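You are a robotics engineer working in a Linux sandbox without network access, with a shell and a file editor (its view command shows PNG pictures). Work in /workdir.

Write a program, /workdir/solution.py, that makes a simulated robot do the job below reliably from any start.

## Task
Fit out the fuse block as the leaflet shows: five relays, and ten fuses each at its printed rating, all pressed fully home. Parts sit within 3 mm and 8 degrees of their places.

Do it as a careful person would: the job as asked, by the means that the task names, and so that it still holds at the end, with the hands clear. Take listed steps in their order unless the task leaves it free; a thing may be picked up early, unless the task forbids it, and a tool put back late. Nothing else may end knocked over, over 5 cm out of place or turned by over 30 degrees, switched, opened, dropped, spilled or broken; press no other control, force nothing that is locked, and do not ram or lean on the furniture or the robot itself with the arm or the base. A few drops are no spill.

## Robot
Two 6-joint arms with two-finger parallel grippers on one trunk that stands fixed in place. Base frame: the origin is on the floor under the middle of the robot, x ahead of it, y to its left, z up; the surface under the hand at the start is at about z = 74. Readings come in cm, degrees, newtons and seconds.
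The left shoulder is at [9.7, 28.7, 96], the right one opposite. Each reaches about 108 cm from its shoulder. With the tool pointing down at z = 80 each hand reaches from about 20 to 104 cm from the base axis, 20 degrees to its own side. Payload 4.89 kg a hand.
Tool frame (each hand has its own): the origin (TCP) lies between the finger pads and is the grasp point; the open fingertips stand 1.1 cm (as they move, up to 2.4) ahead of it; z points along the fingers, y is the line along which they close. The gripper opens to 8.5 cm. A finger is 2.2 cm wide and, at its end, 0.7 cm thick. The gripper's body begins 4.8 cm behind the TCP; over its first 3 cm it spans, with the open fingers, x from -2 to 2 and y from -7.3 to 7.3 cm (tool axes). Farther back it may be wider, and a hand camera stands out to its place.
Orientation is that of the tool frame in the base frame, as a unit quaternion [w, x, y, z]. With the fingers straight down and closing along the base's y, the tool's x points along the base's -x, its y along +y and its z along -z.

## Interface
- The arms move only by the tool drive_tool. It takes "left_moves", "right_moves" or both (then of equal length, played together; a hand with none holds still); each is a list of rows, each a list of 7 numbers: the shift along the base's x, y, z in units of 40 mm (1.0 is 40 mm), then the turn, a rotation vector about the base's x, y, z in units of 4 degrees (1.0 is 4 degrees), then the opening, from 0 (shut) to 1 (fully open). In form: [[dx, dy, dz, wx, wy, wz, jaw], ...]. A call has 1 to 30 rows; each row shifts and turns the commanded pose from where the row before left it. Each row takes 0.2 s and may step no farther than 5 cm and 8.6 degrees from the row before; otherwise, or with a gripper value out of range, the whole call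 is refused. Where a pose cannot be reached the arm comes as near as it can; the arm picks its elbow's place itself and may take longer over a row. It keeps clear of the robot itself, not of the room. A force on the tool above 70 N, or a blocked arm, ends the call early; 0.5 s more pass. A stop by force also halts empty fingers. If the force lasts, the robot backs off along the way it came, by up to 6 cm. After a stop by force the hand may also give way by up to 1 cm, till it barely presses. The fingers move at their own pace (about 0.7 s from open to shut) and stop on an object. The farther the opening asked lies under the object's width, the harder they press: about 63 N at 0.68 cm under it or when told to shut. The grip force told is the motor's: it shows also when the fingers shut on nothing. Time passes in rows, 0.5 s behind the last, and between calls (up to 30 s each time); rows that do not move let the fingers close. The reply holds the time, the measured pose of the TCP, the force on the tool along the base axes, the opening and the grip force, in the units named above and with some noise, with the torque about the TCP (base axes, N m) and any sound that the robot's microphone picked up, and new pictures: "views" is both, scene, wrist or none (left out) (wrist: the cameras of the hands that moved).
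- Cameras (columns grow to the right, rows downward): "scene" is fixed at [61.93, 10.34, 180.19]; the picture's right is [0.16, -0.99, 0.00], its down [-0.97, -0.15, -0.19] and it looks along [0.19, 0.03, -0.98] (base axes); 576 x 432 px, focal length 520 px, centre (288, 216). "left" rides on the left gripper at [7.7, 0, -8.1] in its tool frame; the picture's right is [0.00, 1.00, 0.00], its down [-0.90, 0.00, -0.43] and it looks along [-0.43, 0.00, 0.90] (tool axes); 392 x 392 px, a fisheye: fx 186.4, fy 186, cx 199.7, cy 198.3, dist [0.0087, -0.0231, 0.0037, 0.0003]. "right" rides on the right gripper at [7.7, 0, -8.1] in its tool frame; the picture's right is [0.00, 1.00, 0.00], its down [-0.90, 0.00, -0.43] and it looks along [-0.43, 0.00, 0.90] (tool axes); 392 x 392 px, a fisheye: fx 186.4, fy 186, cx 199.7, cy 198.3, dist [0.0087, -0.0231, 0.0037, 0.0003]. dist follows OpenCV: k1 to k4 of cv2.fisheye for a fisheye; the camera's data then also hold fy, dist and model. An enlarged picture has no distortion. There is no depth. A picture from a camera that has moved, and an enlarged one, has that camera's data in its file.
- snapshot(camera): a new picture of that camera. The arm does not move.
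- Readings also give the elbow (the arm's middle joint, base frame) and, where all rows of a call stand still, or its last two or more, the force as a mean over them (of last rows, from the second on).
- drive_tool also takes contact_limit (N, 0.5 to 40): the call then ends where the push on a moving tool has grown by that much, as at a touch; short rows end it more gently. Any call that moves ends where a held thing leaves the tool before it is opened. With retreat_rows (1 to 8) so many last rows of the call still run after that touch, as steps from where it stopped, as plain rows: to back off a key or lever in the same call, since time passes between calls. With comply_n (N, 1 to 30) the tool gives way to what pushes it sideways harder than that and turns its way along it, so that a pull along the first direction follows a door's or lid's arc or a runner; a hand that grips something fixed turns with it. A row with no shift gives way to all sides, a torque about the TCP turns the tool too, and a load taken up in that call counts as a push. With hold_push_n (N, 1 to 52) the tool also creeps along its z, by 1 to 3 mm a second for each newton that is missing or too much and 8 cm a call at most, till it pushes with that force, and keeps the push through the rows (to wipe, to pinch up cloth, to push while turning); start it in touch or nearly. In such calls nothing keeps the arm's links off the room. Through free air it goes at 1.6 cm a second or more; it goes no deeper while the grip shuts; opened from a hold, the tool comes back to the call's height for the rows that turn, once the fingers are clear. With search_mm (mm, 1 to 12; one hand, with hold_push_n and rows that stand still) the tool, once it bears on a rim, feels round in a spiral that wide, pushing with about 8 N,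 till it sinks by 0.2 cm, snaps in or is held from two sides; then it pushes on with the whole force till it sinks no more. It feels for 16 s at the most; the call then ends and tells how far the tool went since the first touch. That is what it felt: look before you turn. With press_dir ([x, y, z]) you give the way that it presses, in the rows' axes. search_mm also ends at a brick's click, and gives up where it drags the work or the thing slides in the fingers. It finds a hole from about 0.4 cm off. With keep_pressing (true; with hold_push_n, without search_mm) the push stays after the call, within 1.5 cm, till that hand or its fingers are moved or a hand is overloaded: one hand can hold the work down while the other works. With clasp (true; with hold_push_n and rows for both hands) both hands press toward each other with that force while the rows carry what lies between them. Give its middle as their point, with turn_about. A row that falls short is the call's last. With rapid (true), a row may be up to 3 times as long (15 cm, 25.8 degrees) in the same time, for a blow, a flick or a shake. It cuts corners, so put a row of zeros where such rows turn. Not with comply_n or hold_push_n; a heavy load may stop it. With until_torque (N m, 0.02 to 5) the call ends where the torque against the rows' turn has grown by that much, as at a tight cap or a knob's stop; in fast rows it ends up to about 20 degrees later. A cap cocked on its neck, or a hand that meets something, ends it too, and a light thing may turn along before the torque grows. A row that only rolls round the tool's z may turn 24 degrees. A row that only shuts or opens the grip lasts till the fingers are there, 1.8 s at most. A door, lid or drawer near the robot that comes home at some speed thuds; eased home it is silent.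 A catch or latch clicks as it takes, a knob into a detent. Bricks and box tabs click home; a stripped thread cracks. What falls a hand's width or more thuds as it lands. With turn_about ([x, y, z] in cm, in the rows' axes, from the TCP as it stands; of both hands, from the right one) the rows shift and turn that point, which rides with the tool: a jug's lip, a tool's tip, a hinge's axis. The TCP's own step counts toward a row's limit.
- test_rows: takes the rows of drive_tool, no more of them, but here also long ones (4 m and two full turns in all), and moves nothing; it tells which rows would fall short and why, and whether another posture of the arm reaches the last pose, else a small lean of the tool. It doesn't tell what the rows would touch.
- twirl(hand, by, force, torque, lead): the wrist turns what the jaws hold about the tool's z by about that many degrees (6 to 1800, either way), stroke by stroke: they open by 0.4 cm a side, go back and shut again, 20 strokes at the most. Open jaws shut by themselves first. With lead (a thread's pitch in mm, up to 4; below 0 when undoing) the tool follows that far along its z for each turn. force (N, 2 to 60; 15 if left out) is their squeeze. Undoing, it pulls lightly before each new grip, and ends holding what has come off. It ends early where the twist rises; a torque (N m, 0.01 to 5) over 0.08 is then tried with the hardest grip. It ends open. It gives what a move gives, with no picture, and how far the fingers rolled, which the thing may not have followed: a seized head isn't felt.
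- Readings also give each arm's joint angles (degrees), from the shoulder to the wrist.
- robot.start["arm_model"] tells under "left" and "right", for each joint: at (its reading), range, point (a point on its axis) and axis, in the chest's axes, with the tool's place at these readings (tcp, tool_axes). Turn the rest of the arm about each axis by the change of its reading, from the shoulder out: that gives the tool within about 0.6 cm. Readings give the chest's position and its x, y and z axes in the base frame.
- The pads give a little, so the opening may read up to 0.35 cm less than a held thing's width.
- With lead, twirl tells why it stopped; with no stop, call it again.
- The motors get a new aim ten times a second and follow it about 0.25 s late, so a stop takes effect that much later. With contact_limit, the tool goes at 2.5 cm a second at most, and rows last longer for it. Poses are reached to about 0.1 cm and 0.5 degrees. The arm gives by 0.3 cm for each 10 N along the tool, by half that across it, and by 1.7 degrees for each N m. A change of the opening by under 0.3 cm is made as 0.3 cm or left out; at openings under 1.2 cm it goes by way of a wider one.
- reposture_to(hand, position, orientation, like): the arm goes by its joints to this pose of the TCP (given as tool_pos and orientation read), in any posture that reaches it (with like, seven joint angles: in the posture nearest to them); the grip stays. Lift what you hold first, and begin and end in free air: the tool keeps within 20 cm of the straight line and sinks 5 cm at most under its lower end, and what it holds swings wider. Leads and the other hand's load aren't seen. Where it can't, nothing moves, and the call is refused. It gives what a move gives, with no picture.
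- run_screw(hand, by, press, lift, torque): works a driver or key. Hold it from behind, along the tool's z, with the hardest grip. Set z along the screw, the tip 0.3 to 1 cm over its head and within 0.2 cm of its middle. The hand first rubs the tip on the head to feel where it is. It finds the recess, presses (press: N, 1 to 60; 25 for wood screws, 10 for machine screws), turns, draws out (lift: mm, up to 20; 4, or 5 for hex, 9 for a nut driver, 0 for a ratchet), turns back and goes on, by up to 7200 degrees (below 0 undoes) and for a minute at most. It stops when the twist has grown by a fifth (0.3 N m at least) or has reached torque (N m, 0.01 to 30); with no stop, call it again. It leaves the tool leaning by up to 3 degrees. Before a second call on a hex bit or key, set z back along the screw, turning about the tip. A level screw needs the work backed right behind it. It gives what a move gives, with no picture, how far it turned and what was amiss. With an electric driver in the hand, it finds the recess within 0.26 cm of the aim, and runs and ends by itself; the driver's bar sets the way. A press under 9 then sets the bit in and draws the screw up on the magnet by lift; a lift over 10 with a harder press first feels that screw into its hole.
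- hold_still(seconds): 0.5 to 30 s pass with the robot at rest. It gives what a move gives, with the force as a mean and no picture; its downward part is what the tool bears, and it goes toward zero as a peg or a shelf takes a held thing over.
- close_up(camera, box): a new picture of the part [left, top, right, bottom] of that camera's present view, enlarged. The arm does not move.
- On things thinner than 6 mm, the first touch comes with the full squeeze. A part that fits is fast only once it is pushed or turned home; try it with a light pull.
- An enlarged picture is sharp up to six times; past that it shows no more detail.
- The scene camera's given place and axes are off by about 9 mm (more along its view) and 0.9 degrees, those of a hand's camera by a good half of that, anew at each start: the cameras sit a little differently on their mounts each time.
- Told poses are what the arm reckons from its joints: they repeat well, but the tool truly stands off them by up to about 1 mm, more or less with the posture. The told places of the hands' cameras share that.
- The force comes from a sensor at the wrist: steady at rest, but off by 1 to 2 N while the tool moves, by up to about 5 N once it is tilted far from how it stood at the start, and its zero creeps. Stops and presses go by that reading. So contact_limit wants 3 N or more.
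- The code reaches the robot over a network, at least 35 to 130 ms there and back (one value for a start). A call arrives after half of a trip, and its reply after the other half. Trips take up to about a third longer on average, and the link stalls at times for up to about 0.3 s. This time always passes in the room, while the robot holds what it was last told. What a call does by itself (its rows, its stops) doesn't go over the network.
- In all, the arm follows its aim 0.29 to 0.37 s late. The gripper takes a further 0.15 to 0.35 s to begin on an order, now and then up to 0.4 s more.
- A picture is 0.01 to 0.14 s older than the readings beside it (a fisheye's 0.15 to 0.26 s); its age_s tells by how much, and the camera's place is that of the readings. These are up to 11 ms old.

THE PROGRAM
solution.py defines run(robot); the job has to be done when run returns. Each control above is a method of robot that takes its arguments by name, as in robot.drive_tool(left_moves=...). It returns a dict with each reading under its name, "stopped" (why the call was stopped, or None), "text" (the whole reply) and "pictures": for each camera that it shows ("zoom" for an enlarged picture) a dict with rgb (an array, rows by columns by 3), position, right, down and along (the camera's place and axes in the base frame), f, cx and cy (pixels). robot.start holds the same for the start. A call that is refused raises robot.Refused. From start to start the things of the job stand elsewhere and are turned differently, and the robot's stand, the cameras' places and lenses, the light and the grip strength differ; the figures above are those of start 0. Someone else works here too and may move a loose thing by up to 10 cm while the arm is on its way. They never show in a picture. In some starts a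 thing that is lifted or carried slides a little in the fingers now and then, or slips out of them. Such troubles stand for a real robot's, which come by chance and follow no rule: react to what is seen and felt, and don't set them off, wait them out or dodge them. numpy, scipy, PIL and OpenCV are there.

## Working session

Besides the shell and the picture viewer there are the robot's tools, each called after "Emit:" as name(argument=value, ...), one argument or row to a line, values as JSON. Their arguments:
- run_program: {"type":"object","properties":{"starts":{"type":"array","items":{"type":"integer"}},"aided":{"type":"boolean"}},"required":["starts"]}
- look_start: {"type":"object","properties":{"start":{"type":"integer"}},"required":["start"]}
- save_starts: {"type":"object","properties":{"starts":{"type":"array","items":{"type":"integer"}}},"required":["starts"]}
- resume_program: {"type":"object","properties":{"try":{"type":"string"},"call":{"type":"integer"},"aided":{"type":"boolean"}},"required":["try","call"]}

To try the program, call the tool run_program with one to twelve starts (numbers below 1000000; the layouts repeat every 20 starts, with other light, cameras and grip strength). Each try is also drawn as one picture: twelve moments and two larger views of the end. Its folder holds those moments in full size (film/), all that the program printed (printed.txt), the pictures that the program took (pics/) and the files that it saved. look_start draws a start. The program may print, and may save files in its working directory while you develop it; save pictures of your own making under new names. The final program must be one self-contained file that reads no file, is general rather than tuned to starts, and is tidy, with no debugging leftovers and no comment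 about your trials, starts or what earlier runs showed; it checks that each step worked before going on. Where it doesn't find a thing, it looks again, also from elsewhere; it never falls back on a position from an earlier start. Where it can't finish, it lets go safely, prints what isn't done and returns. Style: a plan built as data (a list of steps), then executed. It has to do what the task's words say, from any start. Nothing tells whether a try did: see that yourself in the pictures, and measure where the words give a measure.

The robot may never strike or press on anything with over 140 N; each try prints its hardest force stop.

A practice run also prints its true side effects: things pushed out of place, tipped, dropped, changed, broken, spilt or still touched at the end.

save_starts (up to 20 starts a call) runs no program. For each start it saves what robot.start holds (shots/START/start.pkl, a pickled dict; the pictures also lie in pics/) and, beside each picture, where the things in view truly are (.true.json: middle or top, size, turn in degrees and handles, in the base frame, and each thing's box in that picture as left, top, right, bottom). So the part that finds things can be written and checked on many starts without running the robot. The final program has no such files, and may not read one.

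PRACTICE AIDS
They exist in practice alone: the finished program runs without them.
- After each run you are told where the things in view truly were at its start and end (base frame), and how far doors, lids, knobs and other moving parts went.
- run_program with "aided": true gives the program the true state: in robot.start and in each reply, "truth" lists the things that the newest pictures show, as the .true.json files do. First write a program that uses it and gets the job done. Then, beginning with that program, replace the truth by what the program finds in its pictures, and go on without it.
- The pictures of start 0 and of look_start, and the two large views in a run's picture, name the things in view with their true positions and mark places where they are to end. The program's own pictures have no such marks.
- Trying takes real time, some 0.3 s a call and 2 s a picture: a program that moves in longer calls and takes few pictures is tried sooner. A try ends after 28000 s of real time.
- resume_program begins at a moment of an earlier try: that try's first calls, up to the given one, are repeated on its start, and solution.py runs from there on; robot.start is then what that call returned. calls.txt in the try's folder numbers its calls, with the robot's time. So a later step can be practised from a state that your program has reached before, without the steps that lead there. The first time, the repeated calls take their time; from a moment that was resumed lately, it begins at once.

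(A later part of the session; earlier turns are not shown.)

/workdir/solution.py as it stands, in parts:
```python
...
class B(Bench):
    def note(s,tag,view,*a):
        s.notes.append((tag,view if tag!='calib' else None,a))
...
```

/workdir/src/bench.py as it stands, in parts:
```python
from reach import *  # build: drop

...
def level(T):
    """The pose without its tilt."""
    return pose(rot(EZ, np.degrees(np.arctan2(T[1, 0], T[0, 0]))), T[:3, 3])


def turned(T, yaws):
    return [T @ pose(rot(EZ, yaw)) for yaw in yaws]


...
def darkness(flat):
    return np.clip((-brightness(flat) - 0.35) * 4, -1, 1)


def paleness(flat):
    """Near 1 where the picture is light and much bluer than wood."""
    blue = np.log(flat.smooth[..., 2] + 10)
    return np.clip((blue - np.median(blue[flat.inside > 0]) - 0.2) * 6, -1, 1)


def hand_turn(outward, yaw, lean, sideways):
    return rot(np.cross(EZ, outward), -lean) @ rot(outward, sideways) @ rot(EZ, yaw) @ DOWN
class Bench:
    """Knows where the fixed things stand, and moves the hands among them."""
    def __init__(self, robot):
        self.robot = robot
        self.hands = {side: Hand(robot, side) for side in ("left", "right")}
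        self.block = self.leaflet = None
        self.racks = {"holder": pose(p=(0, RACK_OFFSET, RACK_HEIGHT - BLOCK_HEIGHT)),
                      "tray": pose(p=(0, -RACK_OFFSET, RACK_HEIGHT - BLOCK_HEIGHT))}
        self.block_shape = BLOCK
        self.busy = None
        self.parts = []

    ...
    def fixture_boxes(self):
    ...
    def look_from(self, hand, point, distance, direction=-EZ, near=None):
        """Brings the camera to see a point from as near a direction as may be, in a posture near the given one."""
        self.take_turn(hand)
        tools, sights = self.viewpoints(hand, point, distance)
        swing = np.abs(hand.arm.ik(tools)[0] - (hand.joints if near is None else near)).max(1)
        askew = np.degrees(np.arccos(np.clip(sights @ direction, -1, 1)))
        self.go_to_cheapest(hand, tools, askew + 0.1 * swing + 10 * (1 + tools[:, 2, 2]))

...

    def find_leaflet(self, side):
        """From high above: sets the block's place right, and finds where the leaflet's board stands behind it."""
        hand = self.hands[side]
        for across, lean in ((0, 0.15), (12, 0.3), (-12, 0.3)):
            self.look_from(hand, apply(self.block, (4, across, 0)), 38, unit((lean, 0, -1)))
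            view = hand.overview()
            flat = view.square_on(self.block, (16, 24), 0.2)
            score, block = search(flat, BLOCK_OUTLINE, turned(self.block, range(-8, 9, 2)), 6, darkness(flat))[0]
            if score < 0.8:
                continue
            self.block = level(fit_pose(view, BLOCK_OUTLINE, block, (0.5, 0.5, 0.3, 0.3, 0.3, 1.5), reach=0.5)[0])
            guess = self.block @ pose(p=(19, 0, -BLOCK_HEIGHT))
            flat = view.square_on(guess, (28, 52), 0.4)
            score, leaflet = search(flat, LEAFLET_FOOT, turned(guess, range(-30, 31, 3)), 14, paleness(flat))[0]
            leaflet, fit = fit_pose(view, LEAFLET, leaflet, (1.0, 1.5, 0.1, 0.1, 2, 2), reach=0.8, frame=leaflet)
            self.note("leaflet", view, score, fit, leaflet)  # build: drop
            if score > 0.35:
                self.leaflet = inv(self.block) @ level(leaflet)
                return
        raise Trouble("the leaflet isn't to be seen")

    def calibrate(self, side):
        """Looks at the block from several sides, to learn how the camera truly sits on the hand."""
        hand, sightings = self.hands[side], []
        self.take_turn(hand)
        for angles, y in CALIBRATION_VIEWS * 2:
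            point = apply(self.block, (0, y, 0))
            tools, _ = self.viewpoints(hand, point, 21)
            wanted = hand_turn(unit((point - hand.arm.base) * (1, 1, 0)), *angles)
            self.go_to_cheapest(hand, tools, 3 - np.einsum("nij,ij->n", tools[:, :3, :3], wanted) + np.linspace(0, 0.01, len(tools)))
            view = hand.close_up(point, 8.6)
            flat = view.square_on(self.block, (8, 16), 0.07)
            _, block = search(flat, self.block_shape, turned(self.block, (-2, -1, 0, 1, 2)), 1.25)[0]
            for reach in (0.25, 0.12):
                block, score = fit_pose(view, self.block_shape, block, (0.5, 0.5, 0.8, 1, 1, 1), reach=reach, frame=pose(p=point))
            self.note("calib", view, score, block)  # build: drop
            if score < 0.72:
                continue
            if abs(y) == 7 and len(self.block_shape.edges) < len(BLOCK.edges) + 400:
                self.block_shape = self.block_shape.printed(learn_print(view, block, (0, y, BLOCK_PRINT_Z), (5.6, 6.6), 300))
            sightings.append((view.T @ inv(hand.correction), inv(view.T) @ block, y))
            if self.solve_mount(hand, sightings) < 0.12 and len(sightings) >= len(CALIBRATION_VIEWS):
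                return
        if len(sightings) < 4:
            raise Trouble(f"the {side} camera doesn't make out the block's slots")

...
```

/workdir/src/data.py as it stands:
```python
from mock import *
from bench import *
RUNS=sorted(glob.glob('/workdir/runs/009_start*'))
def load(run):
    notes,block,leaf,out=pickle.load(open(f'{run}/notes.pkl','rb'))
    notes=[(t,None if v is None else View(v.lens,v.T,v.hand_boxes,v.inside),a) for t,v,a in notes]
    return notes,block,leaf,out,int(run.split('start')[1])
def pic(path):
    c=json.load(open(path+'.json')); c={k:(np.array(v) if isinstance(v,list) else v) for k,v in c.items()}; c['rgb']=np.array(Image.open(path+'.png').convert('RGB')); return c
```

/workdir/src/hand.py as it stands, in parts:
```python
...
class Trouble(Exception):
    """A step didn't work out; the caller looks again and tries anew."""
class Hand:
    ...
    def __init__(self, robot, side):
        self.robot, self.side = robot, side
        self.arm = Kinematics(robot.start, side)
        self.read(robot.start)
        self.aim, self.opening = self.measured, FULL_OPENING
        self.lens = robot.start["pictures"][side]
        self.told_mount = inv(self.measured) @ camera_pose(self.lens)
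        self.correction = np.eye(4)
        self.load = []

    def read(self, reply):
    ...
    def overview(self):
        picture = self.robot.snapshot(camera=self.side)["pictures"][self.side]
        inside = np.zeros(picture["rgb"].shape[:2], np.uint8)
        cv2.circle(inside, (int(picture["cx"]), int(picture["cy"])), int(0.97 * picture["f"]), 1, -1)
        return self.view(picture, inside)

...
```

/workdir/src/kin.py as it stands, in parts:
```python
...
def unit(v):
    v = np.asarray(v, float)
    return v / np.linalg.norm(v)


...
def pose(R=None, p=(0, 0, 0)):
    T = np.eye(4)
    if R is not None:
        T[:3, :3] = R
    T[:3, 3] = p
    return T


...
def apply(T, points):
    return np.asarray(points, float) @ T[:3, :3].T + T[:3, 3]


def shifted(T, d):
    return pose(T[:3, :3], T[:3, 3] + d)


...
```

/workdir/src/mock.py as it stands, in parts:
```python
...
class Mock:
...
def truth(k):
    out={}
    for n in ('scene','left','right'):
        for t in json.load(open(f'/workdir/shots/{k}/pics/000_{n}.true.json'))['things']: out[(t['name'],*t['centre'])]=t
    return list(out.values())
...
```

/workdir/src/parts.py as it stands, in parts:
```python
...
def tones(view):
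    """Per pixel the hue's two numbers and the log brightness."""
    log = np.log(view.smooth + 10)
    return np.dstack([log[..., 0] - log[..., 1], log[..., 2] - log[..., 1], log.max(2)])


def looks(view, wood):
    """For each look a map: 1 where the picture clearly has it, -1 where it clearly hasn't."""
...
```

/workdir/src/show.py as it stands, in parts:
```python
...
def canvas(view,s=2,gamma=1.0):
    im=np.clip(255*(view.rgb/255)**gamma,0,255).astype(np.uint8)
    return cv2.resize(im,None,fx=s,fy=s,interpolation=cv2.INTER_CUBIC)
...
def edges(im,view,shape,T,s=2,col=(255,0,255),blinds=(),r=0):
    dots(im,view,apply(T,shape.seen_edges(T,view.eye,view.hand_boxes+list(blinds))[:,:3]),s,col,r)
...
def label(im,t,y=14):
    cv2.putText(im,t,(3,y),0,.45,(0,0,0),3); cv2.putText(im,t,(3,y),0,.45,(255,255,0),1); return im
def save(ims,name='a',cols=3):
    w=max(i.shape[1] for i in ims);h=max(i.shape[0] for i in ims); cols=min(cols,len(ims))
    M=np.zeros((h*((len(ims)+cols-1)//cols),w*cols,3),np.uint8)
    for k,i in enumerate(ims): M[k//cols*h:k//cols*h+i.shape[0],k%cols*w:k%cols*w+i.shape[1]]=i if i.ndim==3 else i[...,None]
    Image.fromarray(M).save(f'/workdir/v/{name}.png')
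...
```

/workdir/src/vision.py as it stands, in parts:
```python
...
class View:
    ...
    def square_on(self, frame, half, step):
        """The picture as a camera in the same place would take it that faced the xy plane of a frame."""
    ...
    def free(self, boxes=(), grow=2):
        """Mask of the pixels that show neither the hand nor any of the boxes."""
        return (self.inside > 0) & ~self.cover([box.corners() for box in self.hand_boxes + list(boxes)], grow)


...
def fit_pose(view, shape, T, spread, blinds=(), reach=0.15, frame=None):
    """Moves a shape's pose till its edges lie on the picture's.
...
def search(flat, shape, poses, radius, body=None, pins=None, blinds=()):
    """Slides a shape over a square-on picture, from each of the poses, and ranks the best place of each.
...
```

View /workdir/start0/pics/000_scene.png

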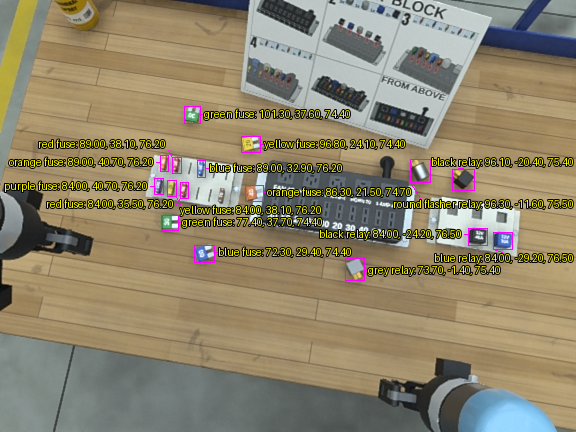

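```bash
cd /workdir; cat > t.py <<'E'
import sys; sys.path.insert(0,'src')
from data import *
ims=[]
for run in RUNS:
    notes,block,leaf,out,k=load(run)
    for t,v,a in notes:
        if t=='leaflet':
            im=canvas(v,1); edges(im,v,LEAFLET,a[2],1); label(im,f'{k} {a[0]:.2f} {a[1]:.2f}'); ims.append(im); break
save(ims,cols=4)
print(json.load(open('shots/0/pics/000_scene.true.json')).keys())
for t in truth(0): print(t['name'],t['centre'],t['size'],t.get('yaw'),t.get('tilt'))
E
python t.py
```

```text
dict_keys(['time_s', 'things'])
green fuse [101.3, 37.6, 74.4] [0.9, 2.9, 3.4] -3.0 88
red fuse [84.0, 35.5, 76.2] [0.9, 2.9, 3.4] -90.0 0
yellow fuse [96.8, 24.1, 74.4] [0.9, 2.9, 3.4] -67.0 88
blue fuse [72.3, 29.4, 74.4] [0.9, 2.9, 3.4] -61.0 88
orange fuse [89.0, 40.7, 76.2] [0.9, 2.9, 3.4] -90.0 0
yellow fuse [84.0, 38.1, 76.2] [0.9, 2.9, 3.4] -90.0 0
green fuse [77.4, 37.7, 74.4] [0.9, 2.9, 3.4] -79.0 88
orange fuse [86.3, 21.5, 74.7] [0.9, 2.9, 3.4] 90.0 96
blue fuse [89.0, 32.9, 76.2] [0.9, 2.9, 3.4] -90.0 0
red fuse [89.0, 38.1, 76.2] [0.9, 2.9, 3.4] -90.0 0
black relay [96.1, -20.4, 75.4] [2.8, 2.8, 3.7] 59.0 90
blue relay [84.0, -29.2, 76.5] [2.8, 2.8, 3.7] -90.0 0
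round flasher relay [96.3, -11.6, 75.5] [3.0, 3.0, 4.3] -145.0 91
grey relay [73.7, -1.4, 75.4] [2.8, 2.8, 3.7] -145.0 90
black relay [84.0, -24.2, 76.5] [2.8, 2.8, 3.7] -90.0 0
purple fuse [84.0, 40.7, 76.2] [0.9, 2.9, 3.4] -90.0 0
```

View /workdir/v/a.png

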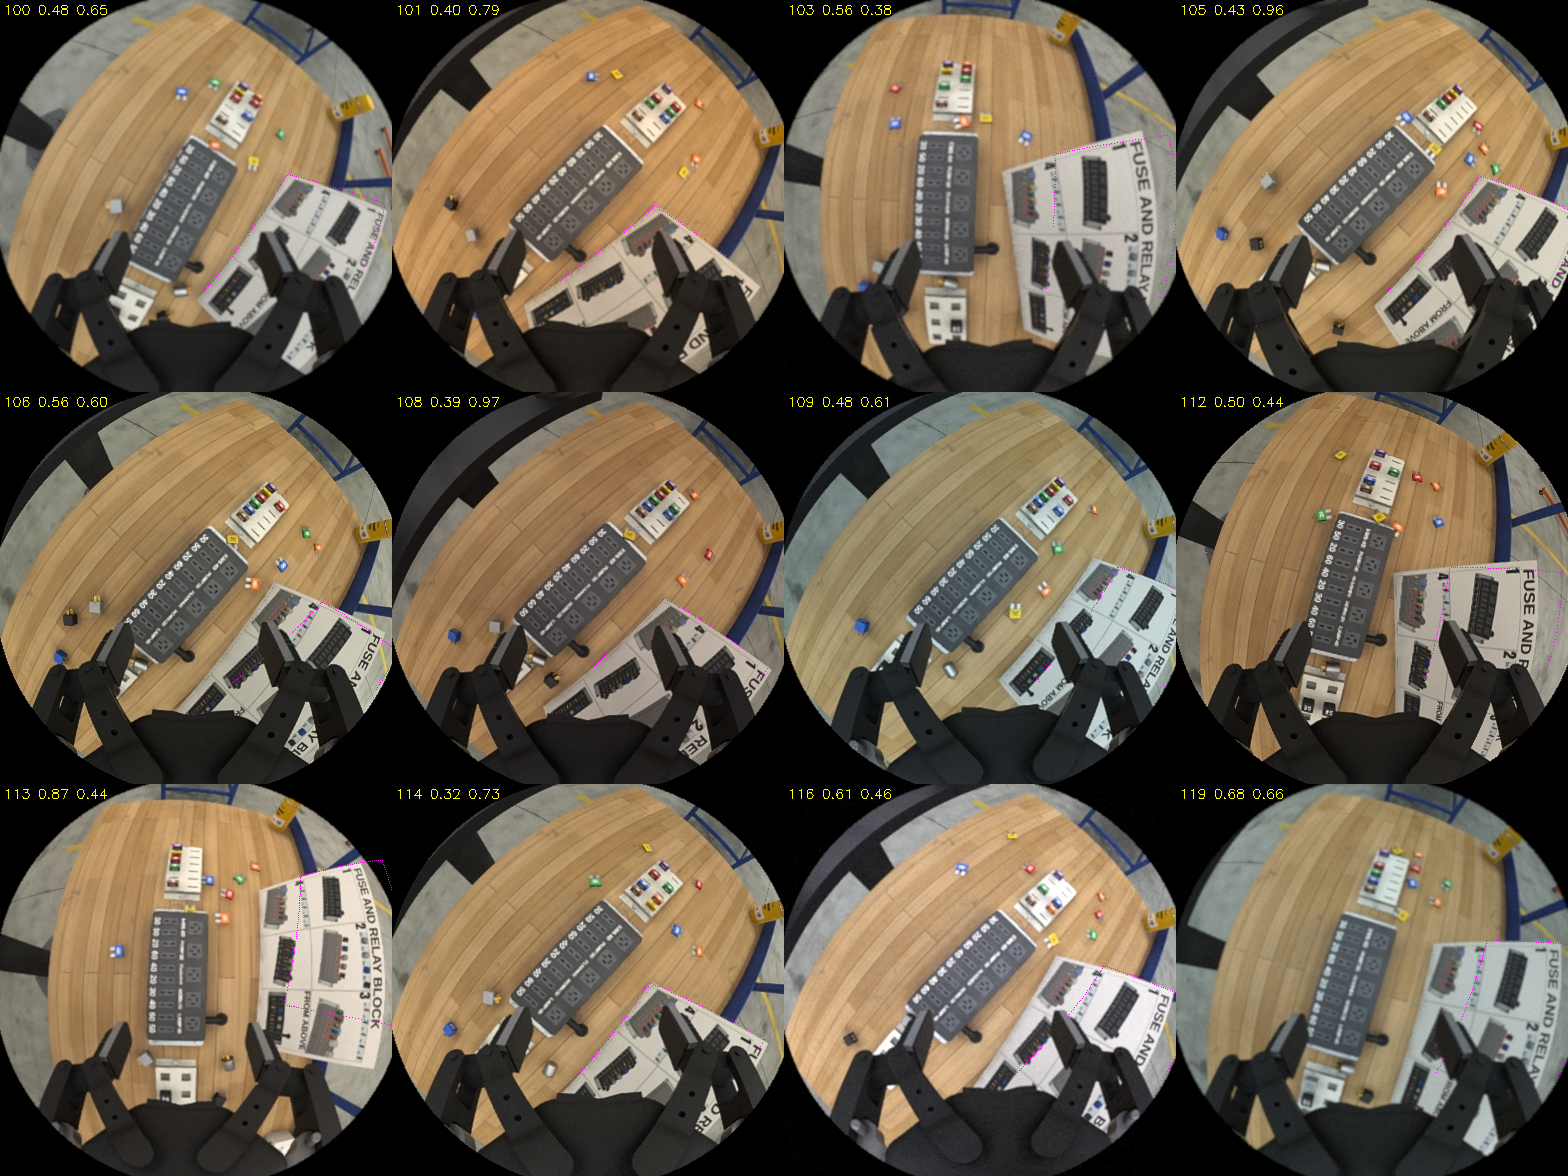

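```bash
cd /workdir; python - <<'E'
import re
s=open('src/bench.py').read()
s=s.replace("from reach import *  # build: drop","from parts import *  # build: drop")
s=s.replace('''def paleness(flat):
    """Near 1 where the picture is light and much bluer than wood."""
    blue = np.log(flat.smooth[..., 2] + 10)
    return np.clip((blue - np.median(blue[flat.inside > 0]) - 0.2) * 6, -1, 1)


''','')
s=s.replace("        self.busy = None\n","")
old=s[s.index("    def find_leaflet"):s.index("    def calibrate")]
new='''    def learn_wood(self, hand, view):
        """Notes how the bare bench in front of the block looks to this hand's camera."""
        flat = view.square_on(self.block @ pose(p=(-10, 0, -BLOCK_HEIGHT)), (18, 40), 0.4)
        hand.wood = np.median(tones(flat)[flat.free(self.fixture_boxes(), 4)], axis=0)

    def locate_leaflet(self, hand, view):
        leaflet, score = self.block @ pose(p=(17, 0, -BLOCK_HEIGHT)), 0.0
        flat = view.square_on(leaflet, (28, 52), 0.4)
        unlike_wood = -looks(flat, hand.wood)["wood"]
        for radius, yaws in ((15, range(-24, 25, 4)), (4, range(-6, 7, 2)), (1.5, (-1, 0, 1))):
            score, leaflet = search(flat, LEAFLET_FOOT, turned(leaflet, yaws), radius, 2 * unlike_wood, blinds=self.fixture_boxes())[0]
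        leaflet, agreement = fit_pose(view, LEAFLET, leaflet, (1.0, 1.5, 0.1, 0.1, 2, 2), reach=0.8, frame=leaflet)
        return level(leaflet), score, agreement

    def find_leaflet(self, side):
        """From high above: sets the block's place right, and finds where the leaflet's board stands behind it."""
        hand = self.hands[side]
        for across, lean in ((0, 0.15), (12, 0.3), (-12, 0.3)):
            self.look_from(hand, apply(self.block, (4, across, 0)), 38, unit((lean, 0, -1)))
            view = hand.overview()
            flat = view.square_on(self.block, (16, 24), 0.2)
            score, block = search(flat, BLOCK_OUTLINE, turned(self.block, range(-8, 9, 2)), 6, darkness(flat))[0]
            if score < 0.8:
                continue
            self.block = level(fit_pose(view, BLOCK_OUTLINE, block, (0.5, 0.5, 0.3, 0.3, 0.3, 1.5), reach=0.5)[0])
            self.learn_wood(hand, view)
            leaflet, score, agreement = self.locate_leaflet(hand, view)
            self.note("leaflet", view, score, agreement, leaflet)  # build: drop
            if agreement > 0.6:
                self.leaflet = inv(self.block) @ leaflet
                return
        raise Trouble("the leaflet isn't to be seen")

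'''
s=s.replace(old,new)
s=s.replace('''            flat = view.square_on(self.block, (8, 16), 0.07)
            _, block = search(flat, self.block_shape, turned(self.block, (-2, -1, 0, 1, 2)), 1.25)[0]
''','''            guesses = [T for rise in np.arange(-2.4, 2.5, 0.4) for T in turned(shifted(self.block, rise * EZ), (-1.5, 0, 1.5))]
            _, block = search(view.square_on(self.block, (9, 17), 0.08), self.block_shape, guesses, 2.4)[0]
''')
open('src/bench.py','w').write(s)
s=open('src/hand.py').read()
s=s.replace("        self.load = []\n","        self.wood = None\n        self.load = []\n")
open('src/hand.py','w').write(s)
E
cat > t.py <<'E'
import sys; sys.path.insert(0,'src')
from data import *
ims=[]
class H: pass
for run in RUNS:
    notes,block,leaf,out,k=load(run)
    b=Bench(Mock(k%20)); b.block=block; h=H()
    for t,v,a in notes:
        if t=='leaflet':
            t0=time.time(); b.learn_wood(h,v); L,s,ag=b.locate_leaflet(h,v); print(k,h.wood,s,ag,pp(inv(block)@L),time.time()-t0)
            im=canvas(v,1); edges(im,v,LEAFLET,L,1); label(im,f'{k} {s:.2f} {ag:.2f}'); ims.append(im); break
save(ims,cols=4)
E
python t.py
```

```text
100 [ 0.192 -0.334  5.198] 1.2694731950759888 0.9685963988304138 [17.77  3.01 -4.37  0.    0.   -8.95] 0.17597317695617676
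101 [ 0.277 -0.424  5.26 ] 0.9951956272125244 0.7471685409545898 [12.51 -9.32 -4.38  0.    0.   -8.57] 0.16988515853881836
103 [ 0.212 -0.331  5.201] 1.1930673122406006 0.8222298622131348 [ 16.77 -13.3   -4.37   0.     0.    10.9 ] 0.1729736328125
105 [ 0.209 -0.376  5.223] 1.1832717657089233 0.9587628841400146 [20.52  3.23 -4.39  0.    0.    3.95] 0.1662123203277588
106 [ 0.208 -0.384  5.164] 1.0916879177093506 0.9828360676765442 [16.4  -2.99 -4.37  0.    0.    5.94] 0.16657495498657227
108 [ 0.25  -0.351  5.087] 0.9352734088897705 0.9771736264228821 [15.17 -8.32 -4.38  0.    0.   -2.75] 0.16089272499084473
109 [ 0.105 -0.293  5.07 ] 1.3407402038574219 0.9905660152435303 [20.1   8.13 -4.4   0.    0.    2.67] 0.16877055168151855
112 [ 0.236 -0.375  5.097] 0.9562900066375732 0.7734375 [ 15.44 -14.07  -4.41   0.     0.    17.11] 0.17168426513671875
113 [ 0.228 -0.36   5.225] 1.3382892608642578 0.8809523582458496 [18.76  3.2  -4.54  0.    0.   -2.22] 0.17066407203674316
114 [ 0.21  -0.366  5.189] 0.9648387432098389 0.8379432559013367 [ 17.03 -10.43  -4.37   0.     0.     5.69] 0.1648554801940918
116 [ 0.194 -0.276  5.337] 1.3271979093551636 1.0 [16.36 -2.17 -4.34  0.    0.   11.35] 0.17133522033691406
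119 [ 0.13  -0.304  5.116] 1.1995744705200195 0.8670353293418884 [16.89 -5.22 -4.39  0.    0.    1.56] 0.1604175567626953
```

View /workdir/v/a.png

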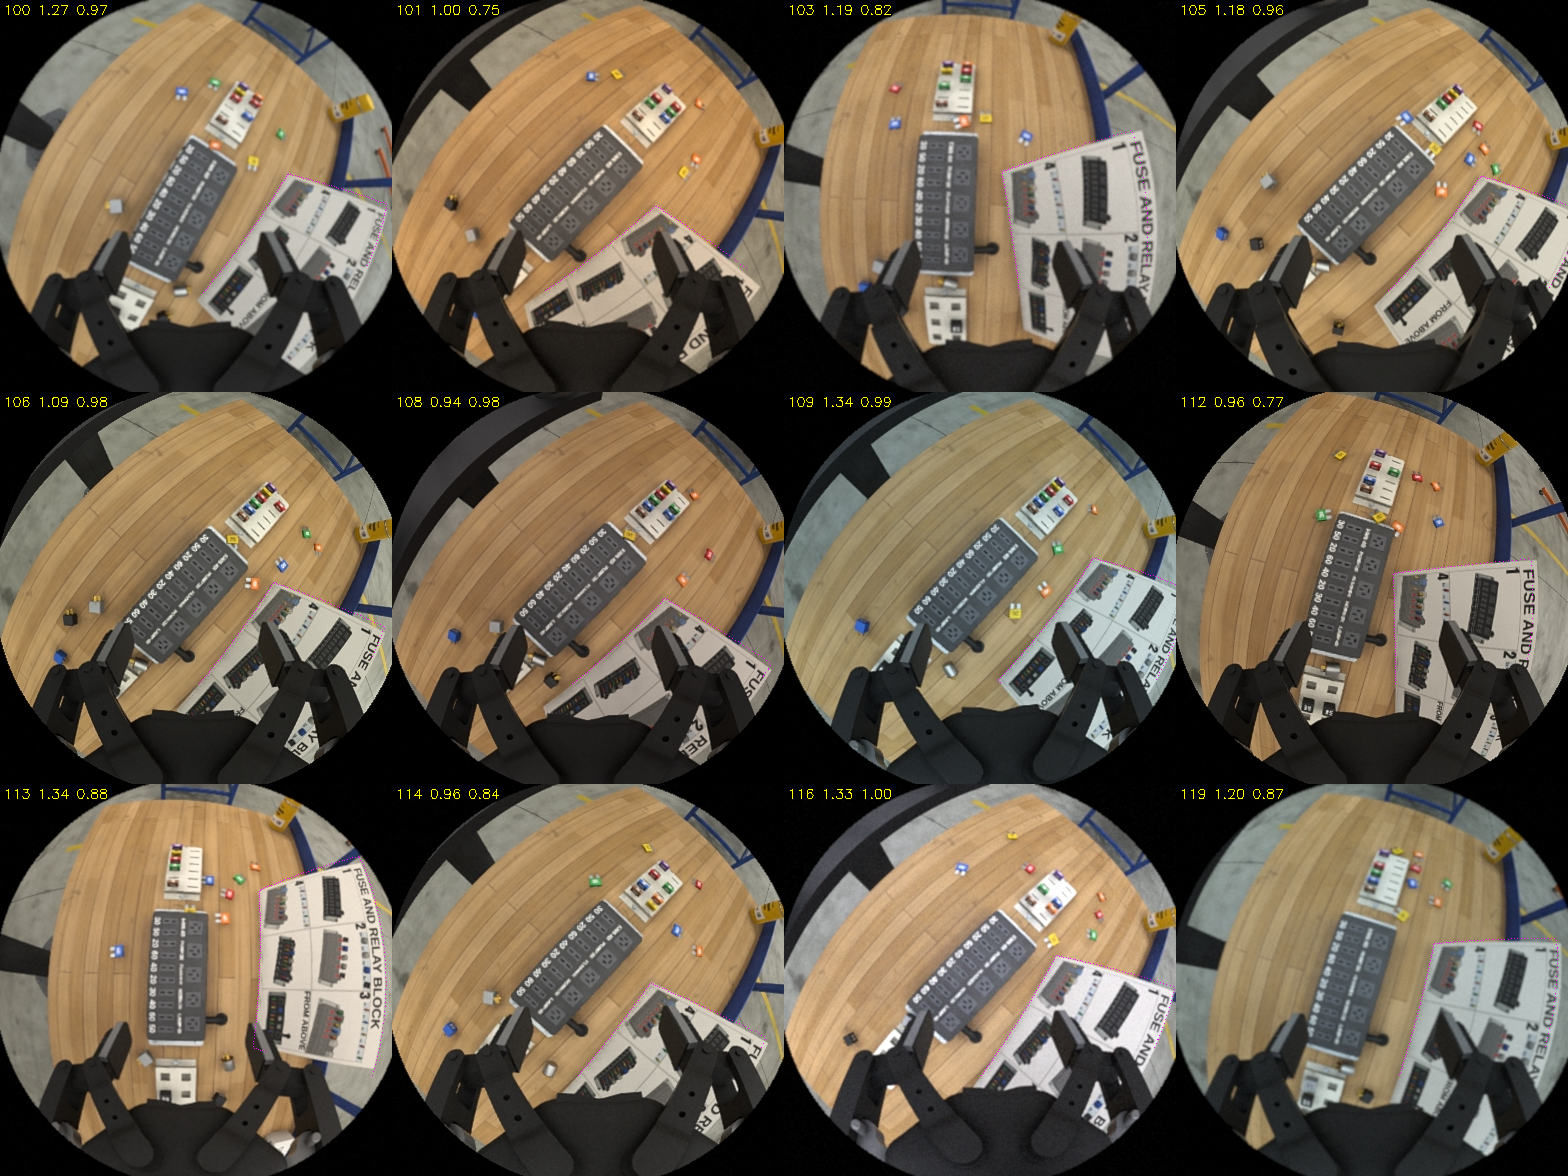

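```bash
cd /workdir
for r in 003 004; do echo == $r; grep -n -i -E "snap|push|ins|stop" runs/${r}_start0/printed.txt | cut -c1-220 | head -30; done; tail -40 runs/004_start0/printed.txt | cut -c1-200
```

```text
== 003
== 004
skip [73.7, -1.4, 75.4] 0 0 25
[[ -0.     -1.      0.     54.92 ]
 [ -0.5     0.      0.866 -11.053]
 [ -0.866   0.     -0.5   105.837]
 [  0.      0.      0.      1.   ]] (array([[ -4.029,   5.389, 113.882, 112.332,  30.244, -98.019]]), array([15.244]))
8.53
8.53
3.05
0.89
Traceback (most recent call last):
  File "solution.py", line 26, in run
    L.go(pose(rot(EZ,yaw)@DOWN,[55,15,88])); L.grip(w)
    ~~~~^^^^^^^^^^^^^^^^^^^^^^^^^^^^^^^^^^^
  File "/workdir/src/dev.py", line 47, in go
    q1,room=s.K.ik(T); assert room[0]>1,(q1,room)
                              ^^^^^^^^^
AssertionError: (array([[ 14.998,  18.422, 109.551, 127.973,  90.   , 179.998]]), array([-4.998]))
```

```bash
cd /workdir; for r in 002 003 005 006; do echo == $r; wc -l runs/${r}_start0/printed.txt; done; grep -l -i snap runs/00[2-6]*/printed.txt runs/00[2-6]*/calls.txt; grep -i -B22 -A6 snap runs/00[2-6]*/printed.txt | cut -c1-230 | head -60; sed -n 1,73p src/dev.py | head -60
```

```text
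== 002
29 runs/002_start0/printed.txt
== 003
39 runs/003_start0/printed.txt
== 005
39 runs/005_start0/printed.txt
== 006
43 runs/006_start0/printed.txt
runs/005_start0/printed.txt
runs/004_start0/calls.txt
runs/005_start0/printed.txt-open 1.5 [ 67.15  44.88 107.39] F [0.1, -0.1, 0.0] M [0.01, 0.0, 0.0] w 2.05 0.0 
runs/005_start0/printed.txt-at 5.4 [83.9  35.48 79.66] F [-0.1, -0.3, 4.2] M [0.08, 0.08, 0.04] w 2.05 0.1 err [0.    0.03  0.145] [0.115 0.115 0.   ] 
runs/005_start0/printed.txt-shut 6.9 [83.9  35.48 79.61] F [0.6, 0.2, 2.2] M [0.04, 0.07, 0.02] w 0.89 62.5 
runs/005_start0/printed.txt-lift 7.8 [83.91 35.47 80.01] F [0.8, 0.0, -0.6] M [0.01, 0.11, -0.01] w 0.89 63.1 
runs/005_start0/printed.txt-lift 9.2 [83.9  35.43 87.58] F [0.3, -0.1, 0.0] M [0.02, 0.05, -0.01] w 0.89 62.2 
runs/005_start0/printed.txt-over 12.2 [84.15 14.06 83.79] F [0.3, 0.2, -0.3] M [-0.01, 0.04, 0.02] w 0.89 62.8 err [-0.01  -0.04   1.685] [ 0.    -0.458  0.115] 
runs/005_start0/printed.txt-push 13.6 [84.13 14.1  83.59] F [0.2, -0.2, -0.1] M [0.04, 0.01, 0.02] w 0.89 62.9 
runs/005_start0/printed.txt-push 14.9 [84.13 14.08 83.37] F [0.3, -0.3, 0.0] M [0.05, 0.05, 0.01] w 0.89 62.5 
runs/005_start0/printed.txt-push 16.2 [84.12 14.08 83.27] F [0.2, 0.1, 2.0] M [-0.01, 0.0, 0.0] w 0.89 63.3 
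runs/005_start0/printed.txt-push 17.5 [84.13 14.06 83.19] F [0.1, 0.4, 4.1] M [-0.03, 0.07, 0.01] w 0.89 62.2 
runs/005_start0/printed.txt-push 18.8 [84.16 14.07 83.1 ] F [-0.9, 0.6, 6.6] M [-0.02, 0.05, 0.01] w 0.89 63.1 
runs/005_start0/printed.txt-push 20.1 [84.14 14.07 82.85] F [-0.8, 0.4, 5.2] M [0.0, 0.05, -0.01] w 0.89 63.0 
runs/005_start0/printed.txt-push 21.4 [84.14 14.07 82.83] F [-1.2, 0.8, 7.6] M [-0.02, 0.14, 0.0] w 0.89 62.5 
runs/005_start0/printed.txt-push 22.7 [84.15 14.05 82.76] F [-2.3, 0.7, 10.6] M [0.03, 0.12, 0.0] w 0.89 62.8 
runs/005_start0/printed.txt-push 24.0 [84.15 14.05 82.72] F [-2.8, 1.2, 13.4] M [0.01, 0.19, -0.01] w 0.89 62.6 
runs/005_start0/printed.txt-push 25.3 [84.15 14.07 82.68] F [-3.8, 1.4, 16.5] M [0.03, 0.19, 0.0] w 0.89 62.4 
runs/005_start0/printed.txt-push 26.6 [84.15 14.07 82.64] F [-4.3, 1.4, 18.6] M [0.07, 0.26, -0.01] w 0.89 62.9 
runs/005_start0/printed.txt-push 27.9 [84.17 14.07 82.2 ] F [-2.6, 0.4, 15.2] M [0.12, 0.26, 0.0] w 0.89 62.4 
runs/005_start0/printed.txt:['heard: snap']
runs/005_start0/printed.txt-push 29.2 [84.18 14.06 82.19] F [-3.8, 1.2, 19.2] M [0.08, 0.36, -0.01] w 0.89 63.1 
runs/005_start0/printed.txt-push 30.5 [84.18 14.06 82.19] F [-4.8, 1.4, 23.0] M [0.09, 0.4, 0.0] w 0.89 62.9 
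runs/005_start0/printed.txt-push 31.8 [84.19 14.06 82.18] F [-5.7, 1.7, 26.8] M [0.1, 0.43, -0.01] w 0.89 62.8 
runs/005_start0/printed.txt-push 33.0 [84.19 14.06 82.18] F [-7.4, 2.3, 30.6] M [0.06, 0.37, -0.01] w 0.89 63.3 
runs/005_start0/printed.txt-back 34.4 [84.19 14.06 82.18] F [-6.0, 1.6, 24.8] M [0.09, 0.3, 0.0] w 0.89 63.0 
runs/005_start0/printed.txt-back 35.7 [84.19 14.06 82.18] F [-4.3, 1.4, 19.8] M [0.06, 0.28, -0.01] w 0.89 62.9 
"""development helpers (not part of the final program)"""
import pickle, os
from kin import *
np.set_printoptions(precision=3,suppress=True,linewidth=200)
def quat2R(q): return Rotation.from_quat([q[1],q[2],q[3],q[0]]).as_matrix()
class Rec:
    def __init__(s,robot):
        s.robot=robot; s.start=robot.start; s.Refused=robot.Refused; s.log=[]; s.last=robot.start
    def __getattr__(s,n):
        f=getattr(s.robot,n)
        def g(**kw):
            r=f(**kw); s.log.append((n,kw,r))
            if 'left_tool_pos' in r: s.last=r
            return r
        return g
    def save(s):
        pickle.dump((s.start,s.log),open('log.pkl','wb'))
def fish_px(c,P):
    d=np.asarray(P,float)-c['position']; x,y,z=d@c['right'],d@c['down'],d@c['along']
    if c.get('model')!='fisheye': return np.array([c['cx']+c['f']*x/z,c['cy']+c['f']*y/z])
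    r=np.hypot(x,y); t=np.arctan2(r,z); k=c['dist']; td=t*(1+k[0]*t**2+k[1]*t**4+k[2]*t**6+k[3]*t**8)
    return np.array([c['cx']+c['f']*td*x/max(r,1e-9),c['cy']+c['fy']*td*y/max(r,1e-9)])
class H:
    def __init__(s,rb,side):
        s.rb=rb; s.side=side; s.K=Kinematics(rb.start,side); s.jaw=1.0
        s.c0=rb.start['pictures'].get(side); s.cmd=s.T
        s.X=pose(np.c_[[0,1,0],[-.9037,0,-.4282],[-.4282,0,.9037]],[7.69,-.08,-8.29])
    @property
    def T(s): r=s.rb.last; return pose(quat2R(r[s.side+'_orientation']),r[s.side+'_tool_pos'])
    @property
    def q(s): return np.array(s.rb.last[s.side+'_joint angles'])[s.K.used]
    def rows(s,Ts,T0=None):
        T0=s.cmd; out=[]
        for T in Ts:
            out.append(list((T[:3,3]-T0[:3,3])/4)+list(np.degrees(rotvec(T[:3,:3]@T0[:3,:3].T))/4)+[s.jaw]); T0=T
        return out
    def send(s,rows,**kw):
        for i in range(0,len(rows),30):
            r=s.rb.drive_tool(**{s.side+'_moves':[[float(x) for x in row] for row in rows[i:i+30]]},**kw)
            for row in rows[i:i+30]: s.cmd=pose(cv2.Rodrigues(np.radians(4*np.array(row[3:6],float)))[0]@s.cmd[:3,:3],s.cmd[:3,3]+4*np.array(row[:3]))
            if r['stopped'] or 'hold_push_n' in kw: s.cmd=pose(s.cmd[:3,:3],s.T[:3,3])
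            if r['stopped']: print('STOP',r['stopped'][:150]); break
        return r
    def line(s,T,step=3.5,still=0,**kw):
        T0=s.cmd; d,a=gap(T,T0); n=int(max(1,np.ceil(d/step),np.ceil(a/7))); w=rotvec(T[:3,:3]@T0[:3,:3].T)
        Ts=[pose(cv2.Rodrigues(w*i/n)[0]@T0[:3,:3],T0[:3,3]+(T[:3,3]-T0[:3,3])*i/n) for i in range(1,n+1)]+[T]*still
        return s.send(s.rows(Ts),**kw)
    def go(s,T,still=1,**kw):
        q1,room=s.K.ik(T); assert room[0]>1,(q1,room)
        q0=s.q
        for n in range(1,200):
            Ts=s.K.fk(q0+(q1[0]-q0)*np.linspace(0,1,n+1)[:,None])
            g=np.array([gap(a,b) for a,b in zip(Ts[1:],Ts[:-1])])
            if g[:,0].max()<4 and g[:,1].max()<7.5: break
        Ts=list(Ts[1:-1])+[T]*(1+still)
        return s.send(s.rows(Ts),**kw)
    def grip(s,w,n=1):
        s.jaw=float(np.clip(w/8.5,0,1)); return s.send([[0]*6+[s.jaw]]*n)
    def zoom(s,P,half):
        C=s.T@s.X; c=dict(s.c0,position=C[:3,3],right=C[:3,0],down=C[:3,1],along=C[:3,2])
```

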